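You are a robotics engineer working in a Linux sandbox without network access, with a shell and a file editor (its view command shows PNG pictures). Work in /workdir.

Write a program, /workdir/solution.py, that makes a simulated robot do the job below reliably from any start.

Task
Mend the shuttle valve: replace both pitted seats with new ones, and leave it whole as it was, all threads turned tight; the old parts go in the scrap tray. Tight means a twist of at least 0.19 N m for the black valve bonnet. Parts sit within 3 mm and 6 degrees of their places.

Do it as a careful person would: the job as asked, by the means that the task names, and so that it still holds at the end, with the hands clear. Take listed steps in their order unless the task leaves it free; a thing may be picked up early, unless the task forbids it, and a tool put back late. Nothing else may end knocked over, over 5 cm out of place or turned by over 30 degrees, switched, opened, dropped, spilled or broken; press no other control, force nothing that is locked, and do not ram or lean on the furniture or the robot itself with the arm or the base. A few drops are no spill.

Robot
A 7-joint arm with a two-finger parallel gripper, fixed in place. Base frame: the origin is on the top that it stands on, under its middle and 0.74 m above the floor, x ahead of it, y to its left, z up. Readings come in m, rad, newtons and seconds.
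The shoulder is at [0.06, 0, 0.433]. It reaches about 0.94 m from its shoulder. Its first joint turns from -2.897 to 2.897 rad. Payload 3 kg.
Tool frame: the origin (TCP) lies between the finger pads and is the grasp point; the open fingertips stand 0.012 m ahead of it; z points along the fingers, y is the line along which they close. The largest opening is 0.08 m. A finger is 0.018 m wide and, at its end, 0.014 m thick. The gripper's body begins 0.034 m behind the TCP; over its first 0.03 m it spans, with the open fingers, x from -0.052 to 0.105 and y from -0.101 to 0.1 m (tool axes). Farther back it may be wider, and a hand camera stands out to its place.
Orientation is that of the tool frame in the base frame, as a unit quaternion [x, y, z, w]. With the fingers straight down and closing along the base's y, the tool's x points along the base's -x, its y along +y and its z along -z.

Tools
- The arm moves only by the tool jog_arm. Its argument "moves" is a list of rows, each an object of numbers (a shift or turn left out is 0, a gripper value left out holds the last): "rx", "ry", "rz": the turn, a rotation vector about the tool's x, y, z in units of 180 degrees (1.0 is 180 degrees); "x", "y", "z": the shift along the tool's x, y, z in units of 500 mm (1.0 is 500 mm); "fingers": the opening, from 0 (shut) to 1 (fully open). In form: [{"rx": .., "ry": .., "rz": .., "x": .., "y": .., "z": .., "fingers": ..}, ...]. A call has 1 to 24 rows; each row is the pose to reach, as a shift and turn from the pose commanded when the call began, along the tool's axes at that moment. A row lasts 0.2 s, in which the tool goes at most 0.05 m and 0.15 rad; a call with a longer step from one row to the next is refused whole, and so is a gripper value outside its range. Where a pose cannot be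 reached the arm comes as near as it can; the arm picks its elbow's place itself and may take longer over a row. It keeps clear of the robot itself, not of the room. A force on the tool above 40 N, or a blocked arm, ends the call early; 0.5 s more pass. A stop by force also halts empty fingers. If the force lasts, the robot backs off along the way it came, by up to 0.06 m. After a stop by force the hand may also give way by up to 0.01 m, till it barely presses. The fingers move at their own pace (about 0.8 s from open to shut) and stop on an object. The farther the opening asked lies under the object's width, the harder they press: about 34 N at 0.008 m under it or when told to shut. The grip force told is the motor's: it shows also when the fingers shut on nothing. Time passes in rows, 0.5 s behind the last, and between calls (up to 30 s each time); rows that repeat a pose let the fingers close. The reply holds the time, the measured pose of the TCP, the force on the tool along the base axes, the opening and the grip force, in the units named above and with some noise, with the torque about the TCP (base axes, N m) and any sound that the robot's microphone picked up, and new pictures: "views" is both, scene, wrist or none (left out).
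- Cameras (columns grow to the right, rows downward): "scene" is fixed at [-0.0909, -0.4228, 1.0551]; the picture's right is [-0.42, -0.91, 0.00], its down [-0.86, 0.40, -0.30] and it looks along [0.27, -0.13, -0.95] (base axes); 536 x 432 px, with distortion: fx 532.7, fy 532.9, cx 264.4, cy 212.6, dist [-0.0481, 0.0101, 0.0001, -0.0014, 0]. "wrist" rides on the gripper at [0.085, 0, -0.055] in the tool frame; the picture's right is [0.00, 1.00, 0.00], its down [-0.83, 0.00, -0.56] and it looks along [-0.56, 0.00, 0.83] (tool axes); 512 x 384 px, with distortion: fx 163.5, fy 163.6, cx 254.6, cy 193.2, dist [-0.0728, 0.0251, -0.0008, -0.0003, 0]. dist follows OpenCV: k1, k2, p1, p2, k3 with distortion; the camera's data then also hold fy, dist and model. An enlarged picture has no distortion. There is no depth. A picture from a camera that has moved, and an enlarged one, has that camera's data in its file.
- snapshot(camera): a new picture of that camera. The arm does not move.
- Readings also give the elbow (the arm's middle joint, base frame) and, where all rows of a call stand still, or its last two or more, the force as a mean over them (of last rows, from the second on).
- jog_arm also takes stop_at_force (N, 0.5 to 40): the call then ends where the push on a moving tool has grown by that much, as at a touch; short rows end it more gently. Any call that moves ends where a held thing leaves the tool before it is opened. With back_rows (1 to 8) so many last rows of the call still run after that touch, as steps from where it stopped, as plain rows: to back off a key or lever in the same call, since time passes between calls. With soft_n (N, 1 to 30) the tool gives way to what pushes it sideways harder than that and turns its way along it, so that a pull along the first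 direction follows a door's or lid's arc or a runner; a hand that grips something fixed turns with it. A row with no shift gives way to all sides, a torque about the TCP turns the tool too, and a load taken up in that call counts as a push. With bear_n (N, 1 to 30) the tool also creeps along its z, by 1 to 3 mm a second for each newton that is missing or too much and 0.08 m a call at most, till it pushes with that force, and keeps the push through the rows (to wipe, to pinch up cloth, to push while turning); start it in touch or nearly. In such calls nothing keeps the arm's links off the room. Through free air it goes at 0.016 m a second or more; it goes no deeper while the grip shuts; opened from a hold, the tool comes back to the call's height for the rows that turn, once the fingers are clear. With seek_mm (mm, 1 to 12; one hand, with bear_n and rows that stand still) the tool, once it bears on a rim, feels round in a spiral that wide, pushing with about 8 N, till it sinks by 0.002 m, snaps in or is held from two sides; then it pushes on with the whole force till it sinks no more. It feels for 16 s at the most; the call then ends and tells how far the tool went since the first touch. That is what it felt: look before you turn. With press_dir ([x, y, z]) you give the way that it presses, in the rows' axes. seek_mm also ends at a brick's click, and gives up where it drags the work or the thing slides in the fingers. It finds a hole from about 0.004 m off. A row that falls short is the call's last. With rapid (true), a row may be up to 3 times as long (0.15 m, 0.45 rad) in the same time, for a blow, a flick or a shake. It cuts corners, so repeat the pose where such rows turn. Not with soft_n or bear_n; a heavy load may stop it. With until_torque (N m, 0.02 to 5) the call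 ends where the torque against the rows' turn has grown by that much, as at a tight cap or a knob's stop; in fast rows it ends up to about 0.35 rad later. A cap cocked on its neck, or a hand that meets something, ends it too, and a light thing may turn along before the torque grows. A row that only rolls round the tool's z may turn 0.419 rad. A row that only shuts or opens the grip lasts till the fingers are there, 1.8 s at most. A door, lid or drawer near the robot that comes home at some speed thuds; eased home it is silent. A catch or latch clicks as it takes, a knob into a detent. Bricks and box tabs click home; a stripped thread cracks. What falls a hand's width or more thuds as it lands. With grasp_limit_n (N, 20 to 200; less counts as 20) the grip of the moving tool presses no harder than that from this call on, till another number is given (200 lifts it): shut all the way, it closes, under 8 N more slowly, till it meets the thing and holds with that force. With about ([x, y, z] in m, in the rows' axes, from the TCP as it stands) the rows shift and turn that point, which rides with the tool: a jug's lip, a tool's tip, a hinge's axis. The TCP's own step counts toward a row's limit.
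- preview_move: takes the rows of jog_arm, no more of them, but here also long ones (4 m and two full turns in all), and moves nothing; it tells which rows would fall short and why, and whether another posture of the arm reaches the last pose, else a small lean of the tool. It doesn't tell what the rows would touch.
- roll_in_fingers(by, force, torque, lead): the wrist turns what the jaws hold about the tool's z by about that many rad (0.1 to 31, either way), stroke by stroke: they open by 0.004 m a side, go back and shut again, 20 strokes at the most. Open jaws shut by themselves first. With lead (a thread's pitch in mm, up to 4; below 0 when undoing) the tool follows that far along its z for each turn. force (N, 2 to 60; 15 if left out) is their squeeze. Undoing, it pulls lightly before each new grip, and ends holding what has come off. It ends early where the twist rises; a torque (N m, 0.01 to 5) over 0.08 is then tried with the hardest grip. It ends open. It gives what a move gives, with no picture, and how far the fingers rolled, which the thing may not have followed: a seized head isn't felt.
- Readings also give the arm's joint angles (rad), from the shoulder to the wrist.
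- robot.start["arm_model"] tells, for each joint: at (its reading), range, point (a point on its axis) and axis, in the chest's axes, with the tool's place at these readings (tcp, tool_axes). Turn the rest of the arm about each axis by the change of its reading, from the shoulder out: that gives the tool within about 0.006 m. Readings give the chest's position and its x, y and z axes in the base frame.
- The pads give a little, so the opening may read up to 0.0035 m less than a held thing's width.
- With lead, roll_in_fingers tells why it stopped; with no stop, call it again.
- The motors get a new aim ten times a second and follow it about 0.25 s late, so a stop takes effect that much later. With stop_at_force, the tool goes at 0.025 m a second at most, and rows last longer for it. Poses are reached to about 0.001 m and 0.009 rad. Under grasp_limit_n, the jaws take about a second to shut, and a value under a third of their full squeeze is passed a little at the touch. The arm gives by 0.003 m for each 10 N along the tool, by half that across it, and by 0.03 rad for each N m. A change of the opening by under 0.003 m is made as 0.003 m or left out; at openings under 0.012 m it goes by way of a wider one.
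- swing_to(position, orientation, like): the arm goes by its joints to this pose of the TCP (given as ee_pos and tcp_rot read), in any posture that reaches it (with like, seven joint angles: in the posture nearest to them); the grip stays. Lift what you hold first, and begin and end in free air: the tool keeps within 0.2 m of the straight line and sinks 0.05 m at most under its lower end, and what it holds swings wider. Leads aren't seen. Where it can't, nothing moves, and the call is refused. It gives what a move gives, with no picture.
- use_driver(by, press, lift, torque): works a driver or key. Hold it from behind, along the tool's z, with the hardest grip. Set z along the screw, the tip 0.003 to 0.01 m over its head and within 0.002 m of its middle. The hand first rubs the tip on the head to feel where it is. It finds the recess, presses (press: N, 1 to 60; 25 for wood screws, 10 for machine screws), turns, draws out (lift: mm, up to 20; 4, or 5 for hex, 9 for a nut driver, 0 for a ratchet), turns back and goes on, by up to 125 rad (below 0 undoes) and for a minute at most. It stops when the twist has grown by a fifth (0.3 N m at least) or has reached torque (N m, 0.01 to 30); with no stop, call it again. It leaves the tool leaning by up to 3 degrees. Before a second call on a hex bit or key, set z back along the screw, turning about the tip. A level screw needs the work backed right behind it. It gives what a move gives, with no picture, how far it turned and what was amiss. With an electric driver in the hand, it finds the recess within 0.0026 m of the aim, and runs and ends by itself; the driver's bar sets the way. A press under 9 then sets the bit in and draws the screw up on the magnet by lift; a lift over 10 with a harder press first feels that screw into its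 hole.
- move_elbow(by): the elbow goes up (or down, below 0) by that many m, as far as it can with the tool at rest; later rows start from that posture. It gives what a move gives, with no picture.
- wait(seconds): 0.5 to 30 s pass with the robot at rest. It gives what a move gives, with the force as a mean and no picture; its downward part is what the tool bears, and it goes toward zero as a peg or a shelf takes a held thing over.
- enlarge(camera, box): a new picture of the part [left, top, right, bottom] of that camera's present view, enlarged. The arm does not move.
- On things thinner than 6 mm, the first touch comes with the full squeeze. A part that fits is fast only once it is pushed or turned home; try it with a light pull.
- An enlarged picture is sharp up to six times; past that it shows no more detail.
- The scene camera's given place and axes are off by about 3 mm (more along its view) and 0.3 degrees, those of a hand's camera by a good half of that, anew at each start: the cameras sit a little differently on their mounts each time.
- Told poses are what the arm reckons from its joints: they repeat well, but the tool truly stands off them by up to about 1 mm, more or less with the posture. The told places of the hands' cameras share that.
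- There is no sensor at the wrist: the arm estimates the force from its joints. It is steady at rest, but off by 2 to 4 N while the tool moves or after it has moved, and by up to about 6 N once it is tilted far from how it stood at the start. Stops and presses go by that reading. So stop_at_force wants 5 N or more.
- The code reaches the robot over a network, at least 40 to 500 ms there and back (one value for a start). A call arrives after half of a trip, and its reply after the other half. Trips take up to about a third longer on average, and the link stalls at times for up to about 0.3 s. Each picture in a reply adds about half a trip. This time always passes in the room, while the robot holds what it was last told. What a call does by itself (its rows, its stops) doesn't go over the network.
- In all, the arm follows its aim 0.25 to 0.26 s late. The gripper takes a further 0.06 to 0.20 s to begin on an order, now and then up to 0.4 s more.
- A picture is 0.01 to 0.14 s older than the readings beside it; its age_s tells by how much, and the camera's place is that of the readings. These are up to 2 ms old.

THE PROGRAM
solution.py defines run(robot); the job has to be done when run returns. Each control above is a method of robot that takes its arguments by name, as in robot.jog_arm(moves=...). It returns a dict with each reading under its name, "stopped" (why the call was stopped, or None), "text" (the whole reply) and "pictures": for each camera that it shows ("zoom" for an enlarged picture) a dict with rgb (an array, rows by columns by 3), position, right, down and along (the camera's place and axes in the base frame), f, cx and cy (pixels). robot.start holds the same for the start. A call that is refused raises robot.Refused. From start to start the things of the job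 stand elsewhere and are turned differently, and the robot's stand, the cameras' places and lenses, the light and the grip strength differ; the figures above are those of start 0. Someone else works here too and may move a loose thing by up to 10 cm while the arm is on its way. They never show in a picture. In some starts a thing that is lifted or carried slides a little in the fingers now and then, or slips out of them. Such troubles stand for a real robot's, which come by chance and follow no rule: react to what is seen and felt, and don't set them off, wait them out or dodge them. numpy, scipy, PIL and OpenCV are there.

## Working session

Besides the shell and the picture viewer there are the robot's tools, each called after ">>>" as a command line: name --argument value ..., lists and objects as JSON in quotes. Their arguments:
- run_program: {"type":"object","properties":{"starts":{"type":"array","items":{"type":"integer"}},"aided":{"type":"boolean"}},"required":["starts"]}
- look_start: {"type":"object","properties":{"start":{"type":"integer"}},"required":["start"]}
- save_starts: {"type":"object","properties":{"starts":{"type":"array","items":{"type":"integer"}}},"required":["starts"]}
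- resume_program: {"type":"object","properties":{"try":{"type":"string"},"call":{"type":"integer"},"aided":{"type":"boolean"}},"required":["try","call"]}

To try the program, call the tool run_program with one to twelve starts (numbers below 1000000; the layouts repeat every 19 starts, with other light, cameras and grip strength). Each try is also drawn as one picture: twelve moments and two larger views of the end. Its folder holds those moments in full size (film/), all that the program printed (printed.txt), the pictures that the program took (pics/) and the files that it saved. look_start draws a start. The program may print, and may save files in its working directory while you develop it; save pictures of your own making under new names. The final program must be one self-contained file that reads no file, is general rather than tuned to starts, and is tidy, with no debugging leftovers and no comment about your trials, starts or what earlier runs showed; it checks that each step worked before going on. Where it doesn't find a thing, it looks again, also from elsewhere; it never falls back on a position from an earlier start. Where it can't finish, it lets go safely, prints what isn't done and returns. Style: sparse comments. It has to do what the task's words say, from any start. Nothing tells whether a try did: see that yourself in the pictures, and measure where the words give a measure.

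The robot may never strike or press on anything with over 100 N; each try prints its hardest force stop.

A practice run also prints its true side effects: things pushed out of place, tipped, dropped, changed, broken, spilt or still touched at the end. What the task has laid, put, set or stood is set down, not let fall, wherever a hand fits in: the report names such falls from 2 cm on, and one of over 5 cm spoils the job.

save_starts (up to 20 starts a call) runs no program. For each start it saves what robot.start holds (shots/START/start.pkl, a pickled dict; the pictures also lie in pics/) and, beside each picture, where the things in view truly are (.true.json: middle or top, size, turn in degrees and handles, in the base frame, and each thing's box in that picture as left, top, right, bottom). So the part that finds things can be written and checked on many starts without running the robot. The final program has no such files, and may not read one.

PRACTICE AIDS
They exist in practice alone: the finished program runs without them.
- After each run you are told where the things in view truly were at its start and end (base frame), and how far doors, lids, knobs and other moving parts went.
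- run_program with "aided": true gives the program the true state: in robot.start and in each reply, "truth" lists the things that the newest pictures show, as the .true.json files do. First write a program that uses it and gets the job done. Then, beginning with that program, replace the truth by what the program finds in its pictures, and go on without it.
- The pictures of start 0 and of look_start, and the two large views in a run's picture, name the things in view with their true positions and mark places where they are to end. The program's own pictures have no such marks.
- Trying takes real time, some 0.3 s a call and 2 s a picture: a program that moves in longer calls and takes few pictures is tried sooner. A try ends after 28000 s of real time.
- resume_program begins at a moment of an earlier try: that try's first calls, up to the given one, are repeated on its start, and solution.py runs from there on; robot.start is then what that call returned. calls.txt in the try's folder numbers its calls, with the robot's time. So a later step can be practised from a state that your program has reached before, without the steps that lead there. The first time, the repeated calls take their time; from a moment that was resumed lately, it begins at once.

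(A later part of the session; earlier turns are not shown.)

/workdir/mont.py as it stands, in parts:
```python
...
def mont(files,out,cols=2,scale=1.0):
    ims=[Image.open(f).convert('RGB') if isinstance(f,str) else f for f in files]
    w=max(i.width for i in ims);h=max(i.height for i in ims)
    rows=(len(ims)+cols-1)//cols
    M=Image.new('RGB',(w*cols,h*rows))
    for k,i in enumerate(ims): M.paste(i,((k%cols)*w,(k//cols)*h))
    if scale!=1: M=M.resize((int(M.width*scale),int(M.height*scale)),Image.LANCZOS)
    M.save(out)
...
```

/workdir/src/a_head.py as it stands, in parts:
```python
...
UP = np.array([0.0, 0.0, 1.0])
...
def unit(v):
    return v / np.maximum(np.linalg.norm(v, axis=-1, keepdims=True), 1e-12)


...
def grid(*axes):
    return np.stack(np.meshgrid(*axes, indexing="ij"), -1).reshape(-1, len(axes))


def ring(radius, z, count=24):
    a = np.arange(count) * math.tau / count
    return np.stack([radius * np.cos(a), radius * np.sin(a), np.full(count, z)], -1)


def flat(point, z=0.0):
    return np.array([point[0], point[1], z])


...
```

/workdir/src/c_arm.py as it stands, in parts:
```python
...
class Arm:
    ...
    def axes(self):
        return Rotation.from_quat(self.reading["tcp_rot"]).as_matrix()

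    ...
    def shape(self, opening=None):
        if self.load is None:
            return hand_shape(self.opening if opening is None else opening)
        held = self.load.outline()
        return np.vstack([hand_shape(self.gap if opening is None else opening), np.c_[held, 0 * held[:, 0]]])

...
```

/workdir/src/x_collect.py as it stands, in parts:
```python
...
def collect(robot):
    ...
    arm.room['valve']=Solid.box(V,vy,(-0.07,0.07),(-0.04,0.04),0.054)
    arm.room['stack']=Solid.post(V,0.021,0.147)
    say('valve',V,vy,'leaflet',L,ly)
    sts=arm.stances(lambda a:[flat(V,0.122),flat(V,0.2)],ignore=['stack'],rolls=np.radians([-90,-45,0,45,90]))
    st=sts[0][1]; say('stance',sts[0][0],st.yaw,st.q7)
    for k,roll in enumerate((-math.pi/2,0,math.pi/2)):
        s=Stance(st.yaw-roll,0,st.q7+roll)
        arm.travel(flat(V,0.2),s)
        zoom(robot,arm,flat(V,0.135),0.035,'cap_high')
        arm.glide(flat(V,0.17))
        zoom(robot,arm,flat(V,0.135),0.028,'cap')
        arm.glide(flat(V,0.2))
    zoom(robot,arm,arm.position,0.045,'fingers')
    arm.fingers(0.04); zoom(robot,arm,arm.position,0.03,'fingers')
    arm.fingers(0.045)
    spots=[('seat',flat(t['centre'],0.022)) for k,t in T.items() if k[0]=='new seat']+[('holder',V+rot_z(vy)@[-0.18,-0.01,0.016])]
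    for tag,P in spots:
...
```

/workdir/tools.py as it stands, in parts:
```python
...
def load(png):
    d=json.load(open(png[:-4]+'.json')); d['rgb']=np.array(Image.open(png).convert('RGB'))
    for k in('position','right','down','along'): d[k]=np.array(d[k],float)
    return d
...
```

>>> run_program --starts '[0,1,2,3,4,5,7,8]' --aided true

```text
start 0: the program ran to its end; ended at 68 s after 56 calls; force stops 0; side effects: none; picture: runs/015_start0/film.png
truly, at the start (base frame, m): new seat middle [0.02, -0.413, 0.011], turned -48.0 degrees; new seat middle [0.147, -0.275, 0.011], turned 82.0 degrees; black valve bonnet middle [0.145, -0.69, 0.099], turned -90.0 degrees; red bonnet cap middle [0.145, -0.69, 0.139], turned -90.0 degrees; scrap tray top [0.287, -0.236, 0.004], turned -125.0 degrees
truly, at the end (base frame, m): new seat middle [0.02, -0.413, 0.011], turned -48.0 degrees; new seat middle [0.147, -0.275, 0.011], turned 82.0 degrees; black valve bonnet middle [0.145, -0.69, 0.099], turned -90.0 degrees; red bonnet cap middle [0.145, -0.69, 0.139], turned -90.0 degrees; scrap tray top [0.287, -0.236, 0.004], turned -125.0 degrees; scrap tray middle [0.287, -0.236, 0.014], turned -125.0 degrees; shuttle valve leaflet middle [0.489, -0.419, 0.133], turned -90.0 degrees

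start 1: the program ran to its end; ended at 60 s after 56 calls; force stops 0; side effects: none; picture: runs/015_start1/film.png
truly, at the start (base frame, m): new seat middle [0.326, 0.539, 0.011], turned -98.0 degrees; new seat middle [0.287, 0.302, 0.011], turned 118.0 degrees; black valve bonnet middle [0.255, 0.69, 0.099], turned 90.0 degrees; red bonnet cap middle [0.255, 0.69, 0.139], turned 90.0 degrees; scrap tray top [0.272, 0.19, 0.004], turned 22.0 degrees; shuttle valve leaflet middle [-0.062, 0.464, 0.133], turned 107.0 degrees
truly, at the end (base frame, m): new seat middle [0.326, 0.539, 0.011], turned -98.0 degrees; new seat middle [0.287, 0.302, 0.011], turned 118.0 degrees; black valve bonnet middle [0.255, 0.69, 0.099], turned 90.0 degrees; red bonnet cap middle [0.255, 0.69, 0.139], turned 90.0 degrees; scrap tray top [0.272, 0.19, 0.004], turned 22.0 degrees; scrap tray middle [0.272, 0.19, 0.014], turned 22.0 degrees; shuttle valve leaflet middle [-0.062, 0.464, 0.133], turned 107.0 degrees

start 2: the program crashed; ended at 66 s after 54 calls; force stops 0; side effects: none; picture: runs/015_start2/film.png
truly, at the start (base frame, m): new seat middle [0.631, 0.073, 0.011], turned 37.0 degrees; new seat middle [0.427, 0.103, 0.011], turned 108.0 degrees; black valve bonnet middle [0.64, 0.195, 0.099], turned 0.0 degrees; red bonnet cap middle [0.64, 0.195, 0.139], turned 0.0 degrees; scrap tray top [0.156, 0.278, 0.004], turned -118.0 degrees
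truly, at the end (base frame, m): new seat middle [0.631, 0.073, 0.011], turned 37.0 degrees; new seat middle [0.427, 0.103, 0.011], turned 108.0 degrees; black valve bonnet middle [0.64, 0.195, 0.099], turned 0.0 degrees; red bonnet cap middle [0.64, 0.195, 0.139], turned 0.0 degrees; scrap tray middle [0.156, 0.278, 0.014], turned -118.0 degrees; shuttle valve leaflet middle [0.591, 0.585, 0.133], turned 12.0 degrees
Traceback (most recent call last):
  File "solution.py", line 381, in run
    try: collect(robot)
         ~~~~~~~^^^^^^^
  File "solution.py", line 435, in collect
    st=sts[0][1]; say('stance tray',P,sts[0][0],st.yaw,st.lean,st.q7)
       ~~~^^^
IndexError: list index out of range

start 3: the program ran to its end; ended at 61 s after 57 calls; force stops 0; side effects: none; picture: runs/015_start3/film.png
truly, at the start (base frame, m): new seat middle [0.165, -0.337, 0.011], turned 86.0 degrees; new seat middle [0.179, -0.421, 0.011], turned 98.0 degrees; black valve bonnet middle [0.145, -0.69, 0.099], turned -90.0 degrees; red bonnet cap middle [0.145, -0.69, 0.139], turned -90.0 degrees; scrap tray top [0.002, -0.33, 0.004], turned -62.0 degrees; shuttle valve leaflet middle [0.389, -0.593, 0.133], turned -83.0 degrees; scrap tray middle [0.002, -0.33, 0.014], turned -62.0 degrees
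truly, at the end (base frame, m): new seat middle [0.165, -0.337, 0.011], turned 86.0 degrees; new seat middle [0.179, -0.421, 0.011], turned 98.0 degrees; black valve bonnet middle [0.145, -0.69, 0.099], turned -90.0 degrees; red bonnet cap middle [0.145, -0.69, 0.139], turned -90.0 degrees; scrap tray top [0.002, -0.33, 0.004], turned -62.0 degrees; scrap tray middle [0.002, -0.33, 0.014], turned -62.0 degrees

start 4: the program ran to its end; ended at 67 s after 58 calls; force stops 0; side effects: none; picture: runs/015_start4/film.png
truly, at the start (base frame, m): new seat middle [0.59, 0.411, 0.011], turned -178.0 degrees; new seat middle [0.435, 0.241, 0.011], turned 9.0 degrees; black valve bonnet middle [0.31, 0.255, 0.099], turned 180.0 degrees; red bonnet cap middle [0.31, 0.255, 0.139], turned 180.0 degrees; scrap tray top [0.862, 0.18, 0.004], turned -15.0 degrees
truly, at the end (base frame, m): new seat middle [0.59, 0.411, 0.011], turned -178.0 degrees; new seat middle [0.435, 0.241, 0.011], turned 9.0 degrees; black valve bonnet middle [0.31, 0.255, 0.099], turned 180.0 degrees; red bonnet cap middle [0.31, 0.255, 0.139], turned 180.0 degrees; scrap tray top [0.862, 0.18, 0.004], turned -15.0 degrees; scrap tray middle [0.862, 0.18, 0.014], turned -15.0 degrees; shuttle valve leaflet middle [0.453, -0.015, 0.133], turned 169.0 degrees

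start 5: the program ran to its end; ended at 79 s after 57 calls; force stops 0; side effects: none; picture: runs/015_start5/film.png
truly, at the start (base frame, m): new seat middle [0.17, 0.615, 0.011], turned 39.0 degrees; new seat middle [0.315, 0.659, 0.011], turned 33.0 degrees; black valve bonnet middle [0.195, 0.36, 0.099], turned -90.0 degrees; red bonnet cap middle [0.195, 0.36, 0.139], turned -90.0 degrees; scrap tray top [0.329, 0.545, 0.004], turned -85.0 degrees
truly, at the end (base frame, m): new seat middle [0.17, 0.615, 0.011], turned 39.0 degrees; new seat middle [0.315, 0.659, 0.011], turned 33.0 degrees; black valve bonnet middle [0.195, 0.36, 0.099], turned -90.0 degrees; red bonnet cap middle [0.195, 0.36, 0.139], turned -90.0 degrees; scrap tray top [0.329, 0.545, 0.004], turned -85.0 degrees; scrap tray middle [0.329, 0.545, 0.014], turned -85.0 degrees; shuttle valve leaflet middle [0.575, 0.54, 0.133], turned -83.0 degrees

start 7: the program ran to its end; ended at 67 s after 63 calls; force stops 0; side effects: none; picture: runs/015_start7/film.png
truly, at the start (base frame, m): new seat middle [0.526, 0.077, 0.011], turned 111.0 degrees; new seat middle [0.349, 0.264, 0.011], turned -167.0 degrees; black valve bonnet middle [0.392, 0.117, 0.099], turned -135.0 degrees; red bonnet cap middle [0.392, 0.117, 0.139], turned -135.0 degrees; scrap tray top [0.806, 0.405, 0.004], turned 80.0 degrees
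truly, at the end (base frame, m): new seat middle [0.349, 0.264, 0.011], turned -167.0 degrees; black valve bonnet middle [0.392, 0.117, 0.099], turned -135.0 degrees; red bonnet cap middle [0.392, 0.117, 0.139], turned -135.0 degrees; scrap tray top [0.806, 0.405, 0.004], turned 80.0 degrees; scrap tray middle [0.806, 0.405, 0.014], turned 80.0 degrees; shuttle valve leaflet middle [0.815, 0.098, 0.133], turned -130.0 degrees

start 8: the program ran to its end; ended at 53 s after 58 calls; force stops 0; side effects: none; picture: runs/015_start8/film.png
truly, at the start (base frame, m): new seat middle [0.689, 0.447, 0.011], turned 85.0 degrees; new seat middle [0.433, 0.234, 0.011], turned 147.0 degrees; black valve bonnet middle [0.31, 0.255, 0.099], turned 180.0 degrees; red bonnet cap middle [0.31, 0.255, 0.139], turned 180.0 degrees; scrap tray top [0.764, 0.176, 0.004], turned -174.0 degrees; shuttle valve leaflet middle [0.508, -0.133, 0.133], turned 173.0 degrees
truly, at the end (base frame, m): new seat middle [0.689, 0.447, 0.011], turned 85.0 degrees; new seat middle [0.433, 0.234, 0.011], turned 147.0 degrees; black valve bonnet middle [0.31, 0.255, 0.099], turned 180.0 degrees; red bonnet cap middle [0.31, 0.255, 0.139], turned 180.0 degrees; scrap tray top [0.764, 0.176, 0.004], turned -174.0 degrees; scrap tray middle [0.764, 0.176, 0.014], turned -174.0 degrees; shuttle valve leaflet middle [0.508, -0.133, 0.133], turned 173.0 degrees
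```

```bash
cd /workdir && cat >> tools.py <<'EOF'
import glob
def logs(pat):
    for f in sorted(glob.glob(f'runs/{pat}/log.pkl')):
        L=pickle.load(open(f,'rb'))
        for e in L:
            e['pic']['rgb']=cv2.imdecode(e['pic']['rgb'],1)
        yield f.split('/')[1],L
def show(ims,cols,scale=1,out='v/a.png'):
    from mont import mont
    mont([Image.fromarray(i) if isinstance(i,np.ndarray) else i for i in ims],out,cols,scale)
EOF
python3 - <<'EOF'
from tools import *
ims=[]
for n,L in logs('015_start[37]'):
    ims+=[e['pic']['rgb'] for e in L if e['tag']=='survey' and e['cam']=='wrist'][:1]
    ims+=[e['pic']['rgb'] for e in L if e['tag']=='fingers']
show(ims,3)
EOF
```

```text
(no output)
```

View /workdir/v/a.png

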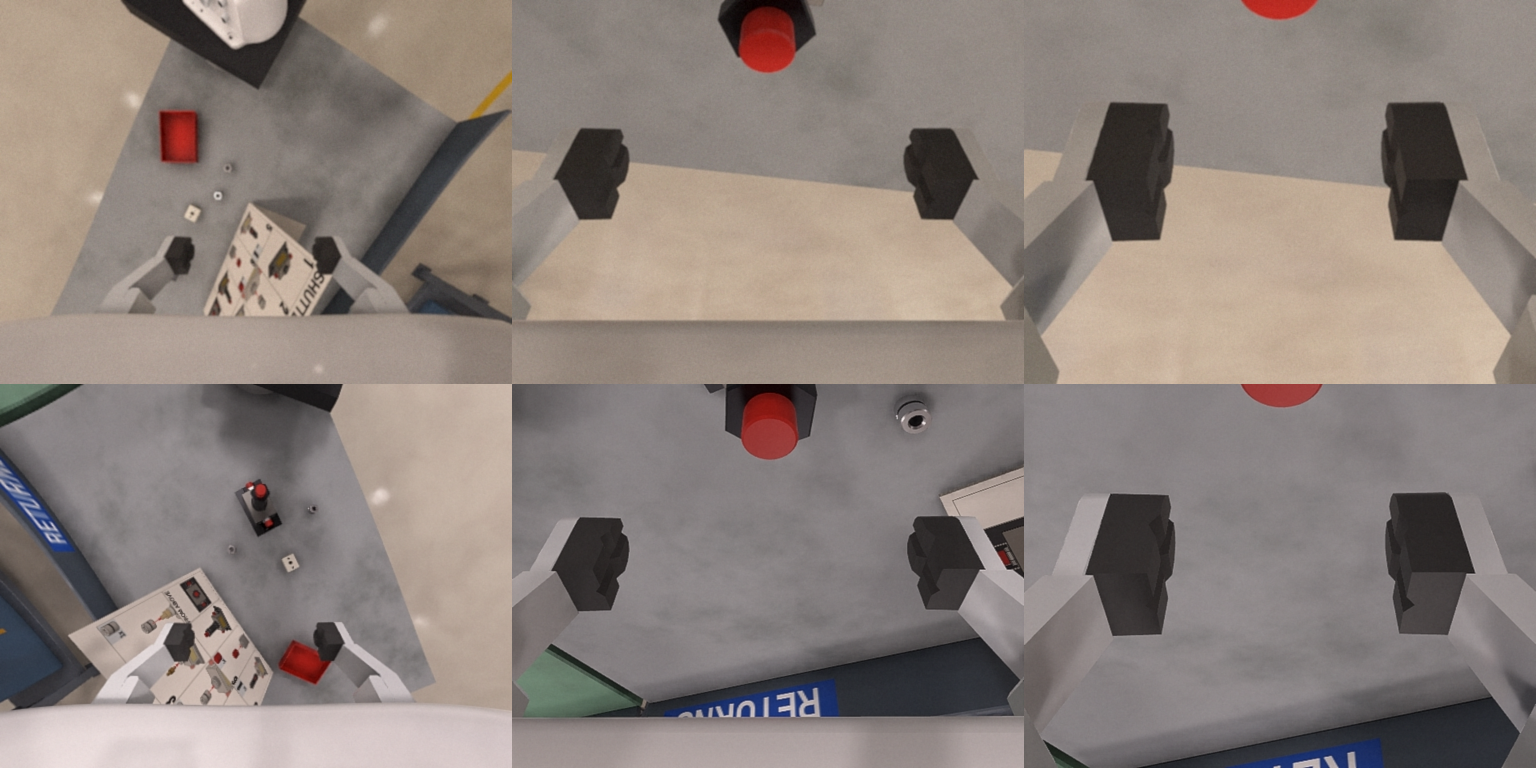

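```bash
cd /workdir && cat > src/d_pic.py <<'EOF'
class Picture:
    """A picture with its camera; shift corrects the camera's told place."""

    def __init__(self, data, shift=0.0):
        self.rgb = np.asarray(data["rgb"], np.float32)
        self.position = np.array(data["position"], float) + shift
        self.axes = np.array([data["right"], data["down"], data["along"]], float)
        self.focal = np.array([data["f"], data.get("fy", data["f"])], float)
        self.centre = np.array([data["cx"], data["cy"]], float)
        self.dist = np.array(data.get("dist", np.zeros(5)), float)
        self.size = np.array(self.rgb.shape[1::-1])

    def project(self, points):
        local = (points - self.position) @ self.axes.T
        xy = np.clip(local[..., :2] / np.maximum(local[..., 2:], 1e-6), -3, 3)
        if self.dist.any():
            k1, k2, p1, p2, k3 = self.dist
            x, y = xy[..., 0], xy[..., 1]
            r = x * x + y * y
            k = 1 + r * (k1 + r * (k2 + r * k3))
            xy = np.stack([x * k + 2 * p1 * x * y + p2 * (r + 2 * x * x),
                           y * k + 2 * p2 * x * y + p1 * (r + 2 * y * y)], -1)
        return xy * self.focal + self.centre

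    def inside(self, pixels, border=1):
        return ((pixels >= border) & (pixels <= self.size - 1 - border)).all(-1)

    def scale(self, point):
        """Pixels to the metre at that point."""
        return self.focal[0] / max((point - self.position) @ self.axes[2], 1e-3)

    def edge_map(self, sigma):
        """The colour gradient's outer product (xx, xy, yy), scaled to the height of a step."""
        smooth = cv2.GaussianBlur(np.log(self.rgb + 30), (0, 0), sigma)
        gy, gx = (g * 2.5 * sigma for g in np.gradient(smooth, axis=(0, 1)))
        return np.dstack([(gx * gx).mean(2), (gx * gy).mean(2), (gy * gy).mean(2)])


def sample(image, pixels):
    uv = pixels.reshape(-1, 2).astype(np.float32)
    padded = np.vstack([uv, np.zeros((-len(uv) % 1024, 2), np.float32)]).reshape(-1, 1024, 2)
    values = cv2.remap(image, padded, None, cv2.INTER_LINEAR)
    return values.reshape(-1, *image.shape[2:])[:len(uv)].reshape(pixels.shape[:-1] + image.shape[2:])


def edge_strength(edge_map, pixels, normals):
    """How strong an edge with that normal lies at each pixel."""
    xx, xy, yy = np.moveaxis(sample(edge_map, pixels), -1, 0)
    u, v = normals[..., 0], normals[..., 1]
    across = np.maximum(xx * u * u + 2 * xy * u * v + yy * v * v, 0)
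    return np.maximum(np.sqrt(across) - np.sqrt(np.maximum(xx + yy - across, 0)), 0)


class Edges:
    """Points on a model's edges, with their directions, to be laid over a picture."""

    def __init__(self, picture, points, tangents):
        seen = picture.inside(picture.project(points), 3)
        self.picture, self.points, self.tangents = picture, points[seen], tangents[seen]

    def normals(self):
        along = unit(self.picture.project(self.points + 1e-4 * self.tangents) - self.picture.project(self.points))
        return along[:, ::-1] * (1, -1)

    def scores(self, edge_map, shifts):
        """The share of the model that lies on edges, for each shift."""
        if len(self.points) < 12:
            return np.zeros(len(shifts))
        strength = edge_strength(edge_map, self.picture.project(self.points + shifts[:, None]), self.normals())
        return (strength / (strength + 0.08)).mean(1)

    def offsets(self, edge_map, reach):
        """The distance to the nearest edge along each normal, and that edge's weight."""
        steps = np.arange(-reach - 0.5, reach + 0.75, 0.5)
        normals = self.normals()[:, None]
        strength = edge_strength(edge_map, self.picture.project(self.points)[:, None] + steps[:, None] * normals, normals)
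        before, middle, after = strength[:, :-2], strength[:, 1:-1], strength[:, 2:]
        peaks = np.where((middle > before) & (middle >= after), middle, 0)
        best = (peaks * np.exp(-(steps[1:-1] / reach) ** 2)).argmax(1)
        a, b, c, peak = (m[np.arange(len(best)), best] for m in (before, middle, after, peaks))
        fine = np.clip(0.5 * (a - c) / np.minimum(a - 2 * b + c, -1e-9), -1, 1)
        return steps[1:-1][best] + 0.5 * fine, peak ** 2 / (peak ** 2 + 0.06 ** 2)

    def refine(self, pivot, freedoms, rounds=8):
        """Settle on the picture's edges; each freedom is the likely shift and turn (6 numbers).

        Gives the shift of the pivot, the turn about it and the share of the model that is seen.
        """
        freedoms = np.array(freedoms, float)
        amounts, start, tangents = np.zeros(len(freedoms)), self.points, self.tangents
        if len(start) < 12:
            return np.zeros(3), np.eye(3), 0.0
        edge_map = self.picture.edge_map(1.2)
        for reach in np.linspace(5, 2, rounds):
            offsets, weights = self.offsets(edge_map, reach)
            weights = weights / (1 + (offsets / (0.4 * reach)) ** 2) ** 2
            drift = freedoms[:, None, :3] + np.cross(freedoms[:, None, 3:], self.points - pivot)
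            moved = self.picture.project(self.points + 0.01 * drift) - self.picture.project(self.points)
            slope = (100 * moved * self.normals()).sum(-1)
            weighted = slope * weights * 40 / len(weights)
            amounts += np.linalg.solve(weighted @ slope.T + np.eye(len(amounts)), weighted @ offsets - amounts)
            shift, spin = np.split(amounts @ freedoms, 2)
            turn = Rotation.from_rotvec(spin).as_matrix()
            self.points, self.tangents = (start - pivot) @ turn.T + pivot + shift, tangents @ turn.T
        offsets, weights = self.offsets(edge_map, 2)
        return shift, turn, float((weights * (np.abs(offsets) < 1.3)).mean())


def shifting(*vectors):
    return [np.r_[v, 0, 0, 0] for v in vectors]


def turning(*vectors):
    return [np.r_[0, 0, 0, v] for v in vectors]


def segments(pairs, spacing=0.001):
    points, tangents = [], []
    for a, b in np.array(pairs, float):
        count = max(2, int(np.linalg.norm(b - a) / spacing))
        points.append(a + (np.arange(count)[:, None] + 0.5) / count * (b - a))
        tangents.append(np.tile(unit(b - a), (count, 1)))
    return np.vstack(points), np.vstack(tangents)


class Part:
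    """A round part; its outer and inner profiles are (radius, height) pairs in mm, from its foot up."""

    def __init__(self, name, outer, inner=(), bands=(), width=None):
        self.name, self.width = name, width
        self.outer = np.array(outer, float) / 1000
        self.inner = np.array(inner, float).reshape(-1, 2) / 1000
        self.circles = np.vstack([self.outer, self.inner, np.array(bands, float).reshape(-1, 2) / 1000])
        self.radius, self.height = self.outer.max(0)

    def fits(self, gap):
        return -0.004 < gap - self.width < 0.0075


class Pose:
    """Where a part is: the middle of its foot, and its axis."""

    def __init__(self, part, foot, axis=UP, support=0.0):
        self.part, self.foot, self.axis, self.support = part, np.array(foot, float), unit(np.array(axis, float)), support

    def at(self, height):
        return self.foot + height * self.axis

    @property
    def middle(self):
        return self.at(self.part.height / 2)

    @property
    def tilt(self):
        return math.acos(min(abs(self.axis[2]), 1))

    def moved(self, shift, turn=np.eye(3), pivot=0.0):
        return Pose(self.part, turn @ (self.foot - pivot) + pivot + shift, turn @ self.axis, self.support)

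    def sides(self):
        a = unit(np.cross(self.axis, np.eye(3)[np.abs(self.axis).argmin()]))
        return np.array([a, np.cross(self.axis, a), self.axis])

    def outline(self):
        part = self.part
        return np.vstack([ring(r, z, 8) for r, z in part.outer]) @ self.sides() + self.foot

    def covers(self, points):
        part, height = self.part, (points - self.foot) @ self.axis
        radius = np.linalg.norm(points - self.foot - height[..., None] * self.axis, axis=-1)
        solid = radius < np.interp(height, part.outer[:, 1], part.outer[:, 0], 0, 0) - 1e-4
        if len(part.inner):
            solid &= radius > np.interp(height, part.inner[:, 1], part.inner[:, 0], 0) + 1e-4
        return solid & (height > 1e-4) & (height < part.height - 1e-4)

    def edges(self, picture, screens=(), spacing=0.001):
        """The rims and flanks that the camera sees past the part itself and the screens."""
        frame, points, tangents = self.sides(), [], []
        for radius, z in self.part.circles:
            spokes = ring(1, 0, max(12, int(math.tau * radius / spacing))) @ frame
            points.append(self.at(z) + radius * spokes)
            tangents.append(np.cross(self.axis, spokes))
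        x, y, _ = frame @ (picture.position - self.foot)
        for (r0, z0), (r1, z1) in zip(self.part.outer, self.part.outer[1:]):
            for side in (-1, 1) if r0 == r1 and math.hypot(x, y) > 1.2 * r0 else ():
                angle = math.atan2(y, x) + side * math.acos(r0 / math.hypot(x, y))
                spoke = r0 * (math.cos(angle) * frame[0] + math.sin(angle) * frame[1])
                line, directions = segments([(self.at(z0) + spoke, self.at(z1) + spoke)], spacing * 0.6)
                points.append(line)
                tangents.append(directions)
        points, tangents = np.vstack(points), np.vstack(tangents)
        seen = unscreened(picture, points, [self, *screens])
        return Edges(picture, points[seen], tangents[seen])


def unscreened(picture, points, screens):
    depths = np.r_[np.arange(0.0005, 0.012, 0.0007), np.arange(0.012, 0.1, 0.002)]
    rays = points[:, None] + unit(picture.position - points)[:, None] * depths[:, None]
    return ~np.any([screen.covers(rays).any(1) for screen in screens], 0)


EOF
cat > dev.py <<'EOF'
import glob as _g
for _f in sorted(_g.glob('src/[a-w]_*.py')): exec(compile(open(_f).read(),_f,'exec'))
from tools import logs, show
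import pickle
def draw(pic,*edges,scale=1):
    im=cv2.resize(pic.rgb.clip(0,255).astype(np.uint8),None,fx=scale,fy=scale,interpolation=cv2.INTER_CUBIC)
    for e,c in zip(edges,[(0,255,0),(0,255,255),(255,0,255),(255,255,0)]*5):
        P=e.points if hasattr(e,'points') else e
        for u,v in (pic.project(P)+0.5)*scale-0.5:
            if 0<=u<im.shape[1]-1 and 0<=v<im.shape[0]-1: im[int(round(v)),int(round(u))]=c
    return im
def tool(e): return np.array(e['reading']['ee_pos']),Rotation.from_quat(e['reading']['tcp_rot']).as_matrix()
EOF
cat > t_cal.py <<'EOF'
from dev import *
from scipy.optimize import least_squares
CAP=Part('cap',[(10.5,0),(10.5,15),(9.5,16)])
res={}
for n,L in logs('01[35]_start*'):
    views=[e for e in L if e['tag'] in('cap','cap_high')]
    if len(views)<6: continue
    V=flat([t for t in views[0]['truth'] if 'bonnet' in t['name']][0]['centre'],0.131)
    obs=[]
    for e in views:
        pic=Picture(e['pic']); ps=Pose(CAP,V); E=ps.edges(pic)
        sh=grid(np.arange(-8,8.1,.5),np.arange(-8,8.1,.5),[0])/1000
        s=E.scores(pic.edge_map(0.0005*pic.scale(V)),sh); ps=ps.moved(sh[s.argmax()])
        E=ps.edges(pic); d,_,sup=E.refine(V,shifting(*np.eye(3)*0.003)); ps=ps.moved(d)
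        obs.append((tool(e),pic,ps,sup))
    # unknown: cap xyz, cam shift (tool), cam rot (tool)
    def f(x):
        r=[]
        for (p,R),pic,ps,_ in obs:
            P=ps.at(0.012); Q=pic.position+R@x[3:6]+Rotation.from_rotvec(R@x[6:9]).apply(P-pic.position)
            d=Q-(V+x[:3]+[0,0,0.012]); ray=unit(P-pic.position)
            r+=list((d-ray*(d@ray))/1e-4)+[(d@ray)/1e-3]
        return np.r_[r,x[6:9]/0.003,x[2]/0.0007,x[3:6]/0.003]
    o=least_squares(f,np.zeros(9),x_scale=1e-3); x=o.x
    print(n,'cap',(x[:3]*1e3).round(2),'cam',(x[3:6]*1e3).round(2),'rot',(x[6:]*1e3).round(1),'lat rms',(np.sqrt(np.mean(o.fun[:24].reshape(6,4)[:,:3]**2))*.1).round(3),'depth',o.fun[:24].reshape(6,4)[:,3].round(1),np.round([o[3] for o in obs],2).min())
    res[n]=x
pickle.dump(res,open('cal.pkl','wb'))
show([draw(o[1],o[2].edges(o[1])) for o in obs[:3]],3)
EOF
python3 t_cal.py
```

```text
013_start16 cap [-0.52 -1.05 -0.02] cam [-0.02  0.62 -0.53] rot [-1.9  2.8 -0. ] lat rms 0.053 depth [-0.6 -0.2 -0.5 -0.2 -0.5 -0.2] 0.79
013_start6 cap [ 0.09 -0.09 -0.08] cam [-0.44 -3.74 -0.63] rot [-0.1  3.   0.3] lat rms 0.095 depth [-0.7 -0.2 -0.8 -0.3 -0.5  0.1] 0.79
015_start0 cap [ 0.53 -1.57  0.12] cam [ 0.   -0.76  1.57] rot [-0.7  5.   0. ] lat rms 0.097 depth [-1.3 -0.3 -0.8 -0.4 -0.9 -0.5] 0.82
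015_start1 cap [ 0.1  -0.89 -0.08] cam [-0.65  0.53 -1.52] rot [-0.8  3.1 -0. ] lat rms 0.118 depth [-0.8  0.1 -0.2 -0.2 -1.1 -0.2] 0.75
015_start2 cap [-0.68 -1.3  -0.13] cam [-1.39  1.38 -2.79] rot [ 1.5  2.8 -0.2] lat rms 0.078 depth [-0.7 -0.3 -0.7  0.2 -0.8 -0.1] 0.82
015_start3 cap [-1.66  0.49 -0.14] cam [ 1.09  0.78 -2.47] rot [-0.7  2.4  0.1] lat rms 0.088 depth [-1.3  0.3 -0.4  0.2 -0.8  0. ] 0.72
015_start4 cap [-0.23 -0.61  0.01] cam [ 1.08 -0.95  0.3 ] rot [1.2 1.3 0.1] lat rms 0.033 depth [-0.3  0.4 -0.5  0.4 -0.9 -0.2] 0.82
015_start5 cap [-1.07  0.81 -0.12] cam [-0.07  0.53 -2.27] rot [ 0.9  4.4 -0.2] lat rms 0.085 depth [-1.3 -0.3 -1.  -0.4 -0.9  0.3] 0.78
015_start7 cap [-1.34 -0.23 -0.11] cam [ 1.13  0.4  -1.81] rot [-0.6  6.4 -0.1] lat rms 0.085 depth [-1.1 -0.7 -1.4 -0.6 -0.9 -0. ] 0.79
015_start8 cap [-1.01 -0.46 -0.01] cam [-1.42 -0.27  0.79] rot [3.5 2.9 0. ] lat rms 0.107 depth [-0.6 -0.1 -0.7 -0.1 -0.9 -0.3] 0.78
```

```bash
cd /workdir && ls && wc -l src/* && cat src/a_head.py src/b_kin.py
```

```text
cal.pkl
dev.py
mont.py
pics
runs
shots
solution.py
src
start0
t_cal.py
tools.py
v
x1.py
xlib.py
   67 src/a_head.py
   93 src/b_kin.py
  188 src/c_arm.py
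  201 src/d_pic.py
   66 src/x_collect.py
   24 src/x_dbg.py
   17 src/x_probe.py
  656 total
"""Mend the shuttle valve: open it, swap both seats, close it and turn it tight."""
import itertools
import math

import cv2
import numpy as np
from scipy import ndimage
from scipy.spatial.transform import Rotation

UP = np.array([0.0, 0.0, 1.0])
TIP = 0.012
FULL_OPEN = 0.08
CARRY_HEIGHT = 0.11


class Trouble(Exception):
    """A step did not work."""


class Lost(Trouble):
    """The held part has left the fingers."""


def wrap(angle):
    return (angle + math.pi) % math.tau - math.pi


def unit(v):
    return v / np.maximum(np.linalg.norm(v, axis=-1, keepdims=True), 1e-12)


def rot_z(angle):
    angle = np.asarray(angle, float)
    m = np.zeros(angle.shape + (3, 3))
    m[..., 0, 0] = m[..., 1, 1] = np.cos(angle)
    m[..., 1, 0] = np.sin(angle)
    m[..., 0, 1] = -m[..., 1, 0]
    m[..., 2, 2] = 1
    return m


def rot_y(angle):
    return rot_z(angle)[..., [1, 2, 0], :][..., [1, 2, 0]]


def tool_axes(yaw, lean=0.0):
    """Fingers down, the camera's side towards yaw; a positive lean raises that side."""
    return rot_z(yaw + math.pi) @ rot_y(math.pi + lean)


def grid(*axes):
    return np.stack(np.meshgrid(*axes, indexing="ij"), -1).reshape(-1, len(axes))


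def ring(radius, z, count=24):
    a = np.arange(count) * math.tau / count
    return np.stack([radius * np.cos(a), radius * np.sin(a), np.full(count, z)], -1)


def flat(point, z=0.0):
    return np.array([point[0], point[1], z])


def apart(a, b):
    return np.linalg.norm(np.asarray(a)[..., :2] - np.asarray(b)[..., :2], axis=-1)


class Kinematics:
    """The arm as a chain of turns about z, y, z, y, z, y, z."""

    def __init__(self, start):
        model = start["arm_model"]
        points = np.array(model["point"] + [model["tcp"]]) + start["chest position"]
        frames = self.frames(np.array(model["at"]))
        self.shoulder = points[0]
        self.links = [f.T @ d for f, d in zip(frames, np.diff(points, axis=0))]
        self.low, self.high = np.array(model["range"]).T

    @staticmethod
    def frames(q):
        turns = [(rot_y if i % 2 else rot_z)(q[..., i]) for i in range(7)]
        return list(itertools.accumulate(turns, np.matmul))

    def forward(self, q):
        """The places of the joints and of the TCP, and the joints' frames."""
        frames = self.frames(q)
        steps = [f @ link for f, link in zip(frames, self.links)]
        return list(itertools.accumulate(steps, initial=self.shoulder + 0 * steps[0])), frames

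    def margin(self, q):
        return np.minimum(q - self.low, self.high - q).min(-1)

    def azimuth(self, point):
        return math.atan2(point[1] - self.shoulder[1], point[0] - self.shoulder[0])

    def inverse(self, position, axes, q7, near=None):
        """The joint angles for a pose with the last joint at q7, or None."""
        upper, fore = self.links[1] + self.links[2], self.links[3]
        hand = axes @ rot_z(-q7)
        reach = position - hand @ (self.links[5] + self.links[6]) - self.shoulder
        a, b = np.linalg.norm(upper), np.linalg.norm(fore)
        bend = (reach @ reach - a * a - b * b) / (2 * a * b)
        if abs(bend) > 0.985:
            return None
        q4 = math.acos(bend) + math.atan2(upper[0], upper[2]) - math.atan2(fore[0], fore[2])
        along = (rot_y(-q4) @ upper + fore)[2]
        x, y, z = hand.T @ reach
        if abs(along) >= math.hypot(x, z):
            return None
        swing = math.acos(along / math.hypot(x, z))
        q6 = wrap(-swing - math.atan2(x, z))
        q5 = math.atan2(y, math.hypot(x, z) * math.sin(swing))
        m = hand @ rot_y(-q6) @ rot_z(-q5) @ rot_y(-q4)
        q1, q2, q3 = math.atan2(m[1, 2], m[0, 2]), math.acos(min(m[2, 2], 1)), math.atan2(m[2, 1], -m[2, 0])
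        options = [(q1, q2, q3), (wrap(q1 + math.pi), -q2, wrap(q3 + math.pi))]
        if q2 < 0.02:
            q1 = self.azimuth(position) if near is None else near[0]
            options = [(q1, 0.0, wrap(math.atan2(m[1, 0], m[0, 0]) - q1))]
        options = [np.array([*o, q4, q5, q6, q7]) for o in options]
        options = [q for q in options if self.margin(q) > 0.02]
        key = (lambda q: abs(q[2])) if near is None else (lambda q: np.abs(q - near).sum())
        return min(options, key=key, default=None)


class Solid:
    """A convex obstacle, given by its bounding planes in a frame that stands on the bench."""

    def __init__(self, origin, yaw, planes):
        planes = np.array(planes, float)
        self.normals = planes[:, :3] @ rot_z(yaw).T
        self.offsets = planes[:, 3] + self.normals @ flat(origin)

    @classmethod
    def box(cls, origin, yaw, xs, ys, top, extra=()):
        sides = [(-1, 0, 0, -xs[0]), (1, 0, 0, xs[1]), (0, -1, 0, -ys[0]), (0, 1, 0, ys[1])]
        return cls(origin, yaw, [*sides, (0, 0, 1, top), *extra])

    @classmethod
    def post(cls, origin, radius, top):
        return cls(origin, 0.0, [(*n, radius) for n in ring(1, 0, 8)] + [(0, 0, 1, top)])

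    @classmethod
    def level(cls, top):
        return cls((0, 0), 0.0, [(0, 0, 1, top)])

    def distance(self, points):
        return (points @ self.normals.T - self.offsets).max(-1)


def hand_shape(opening):
    """Points on the gripper in the tool frame, each with the room that it needs."""
    side = opening / 2
    fingers = [(x, s * (side + y), z, 0.001) for x in (-0.009, 0.009) for s in (-1, 1)
               for y, z in ((0, TIP), (0.014, TIP), (0.018, -0.01), (0.03, -0.032))]
    body = grid((-0.052, -0.02, 0.01, 0.04), np.linspace(-0.101, 0.101, 11), (-0.034, -0.11), (0.005,))
    camera = grid((0.06, 0.083, 0.105), (-0.028, 0, 0.028), (-0.034, -0.085), (0.005,))
    wrist = [(0, 0, z, 0.065) for z in (-0.13, -0.19, -0.25)]
    return np.vstack([fingers, body, camera, wrist])
```

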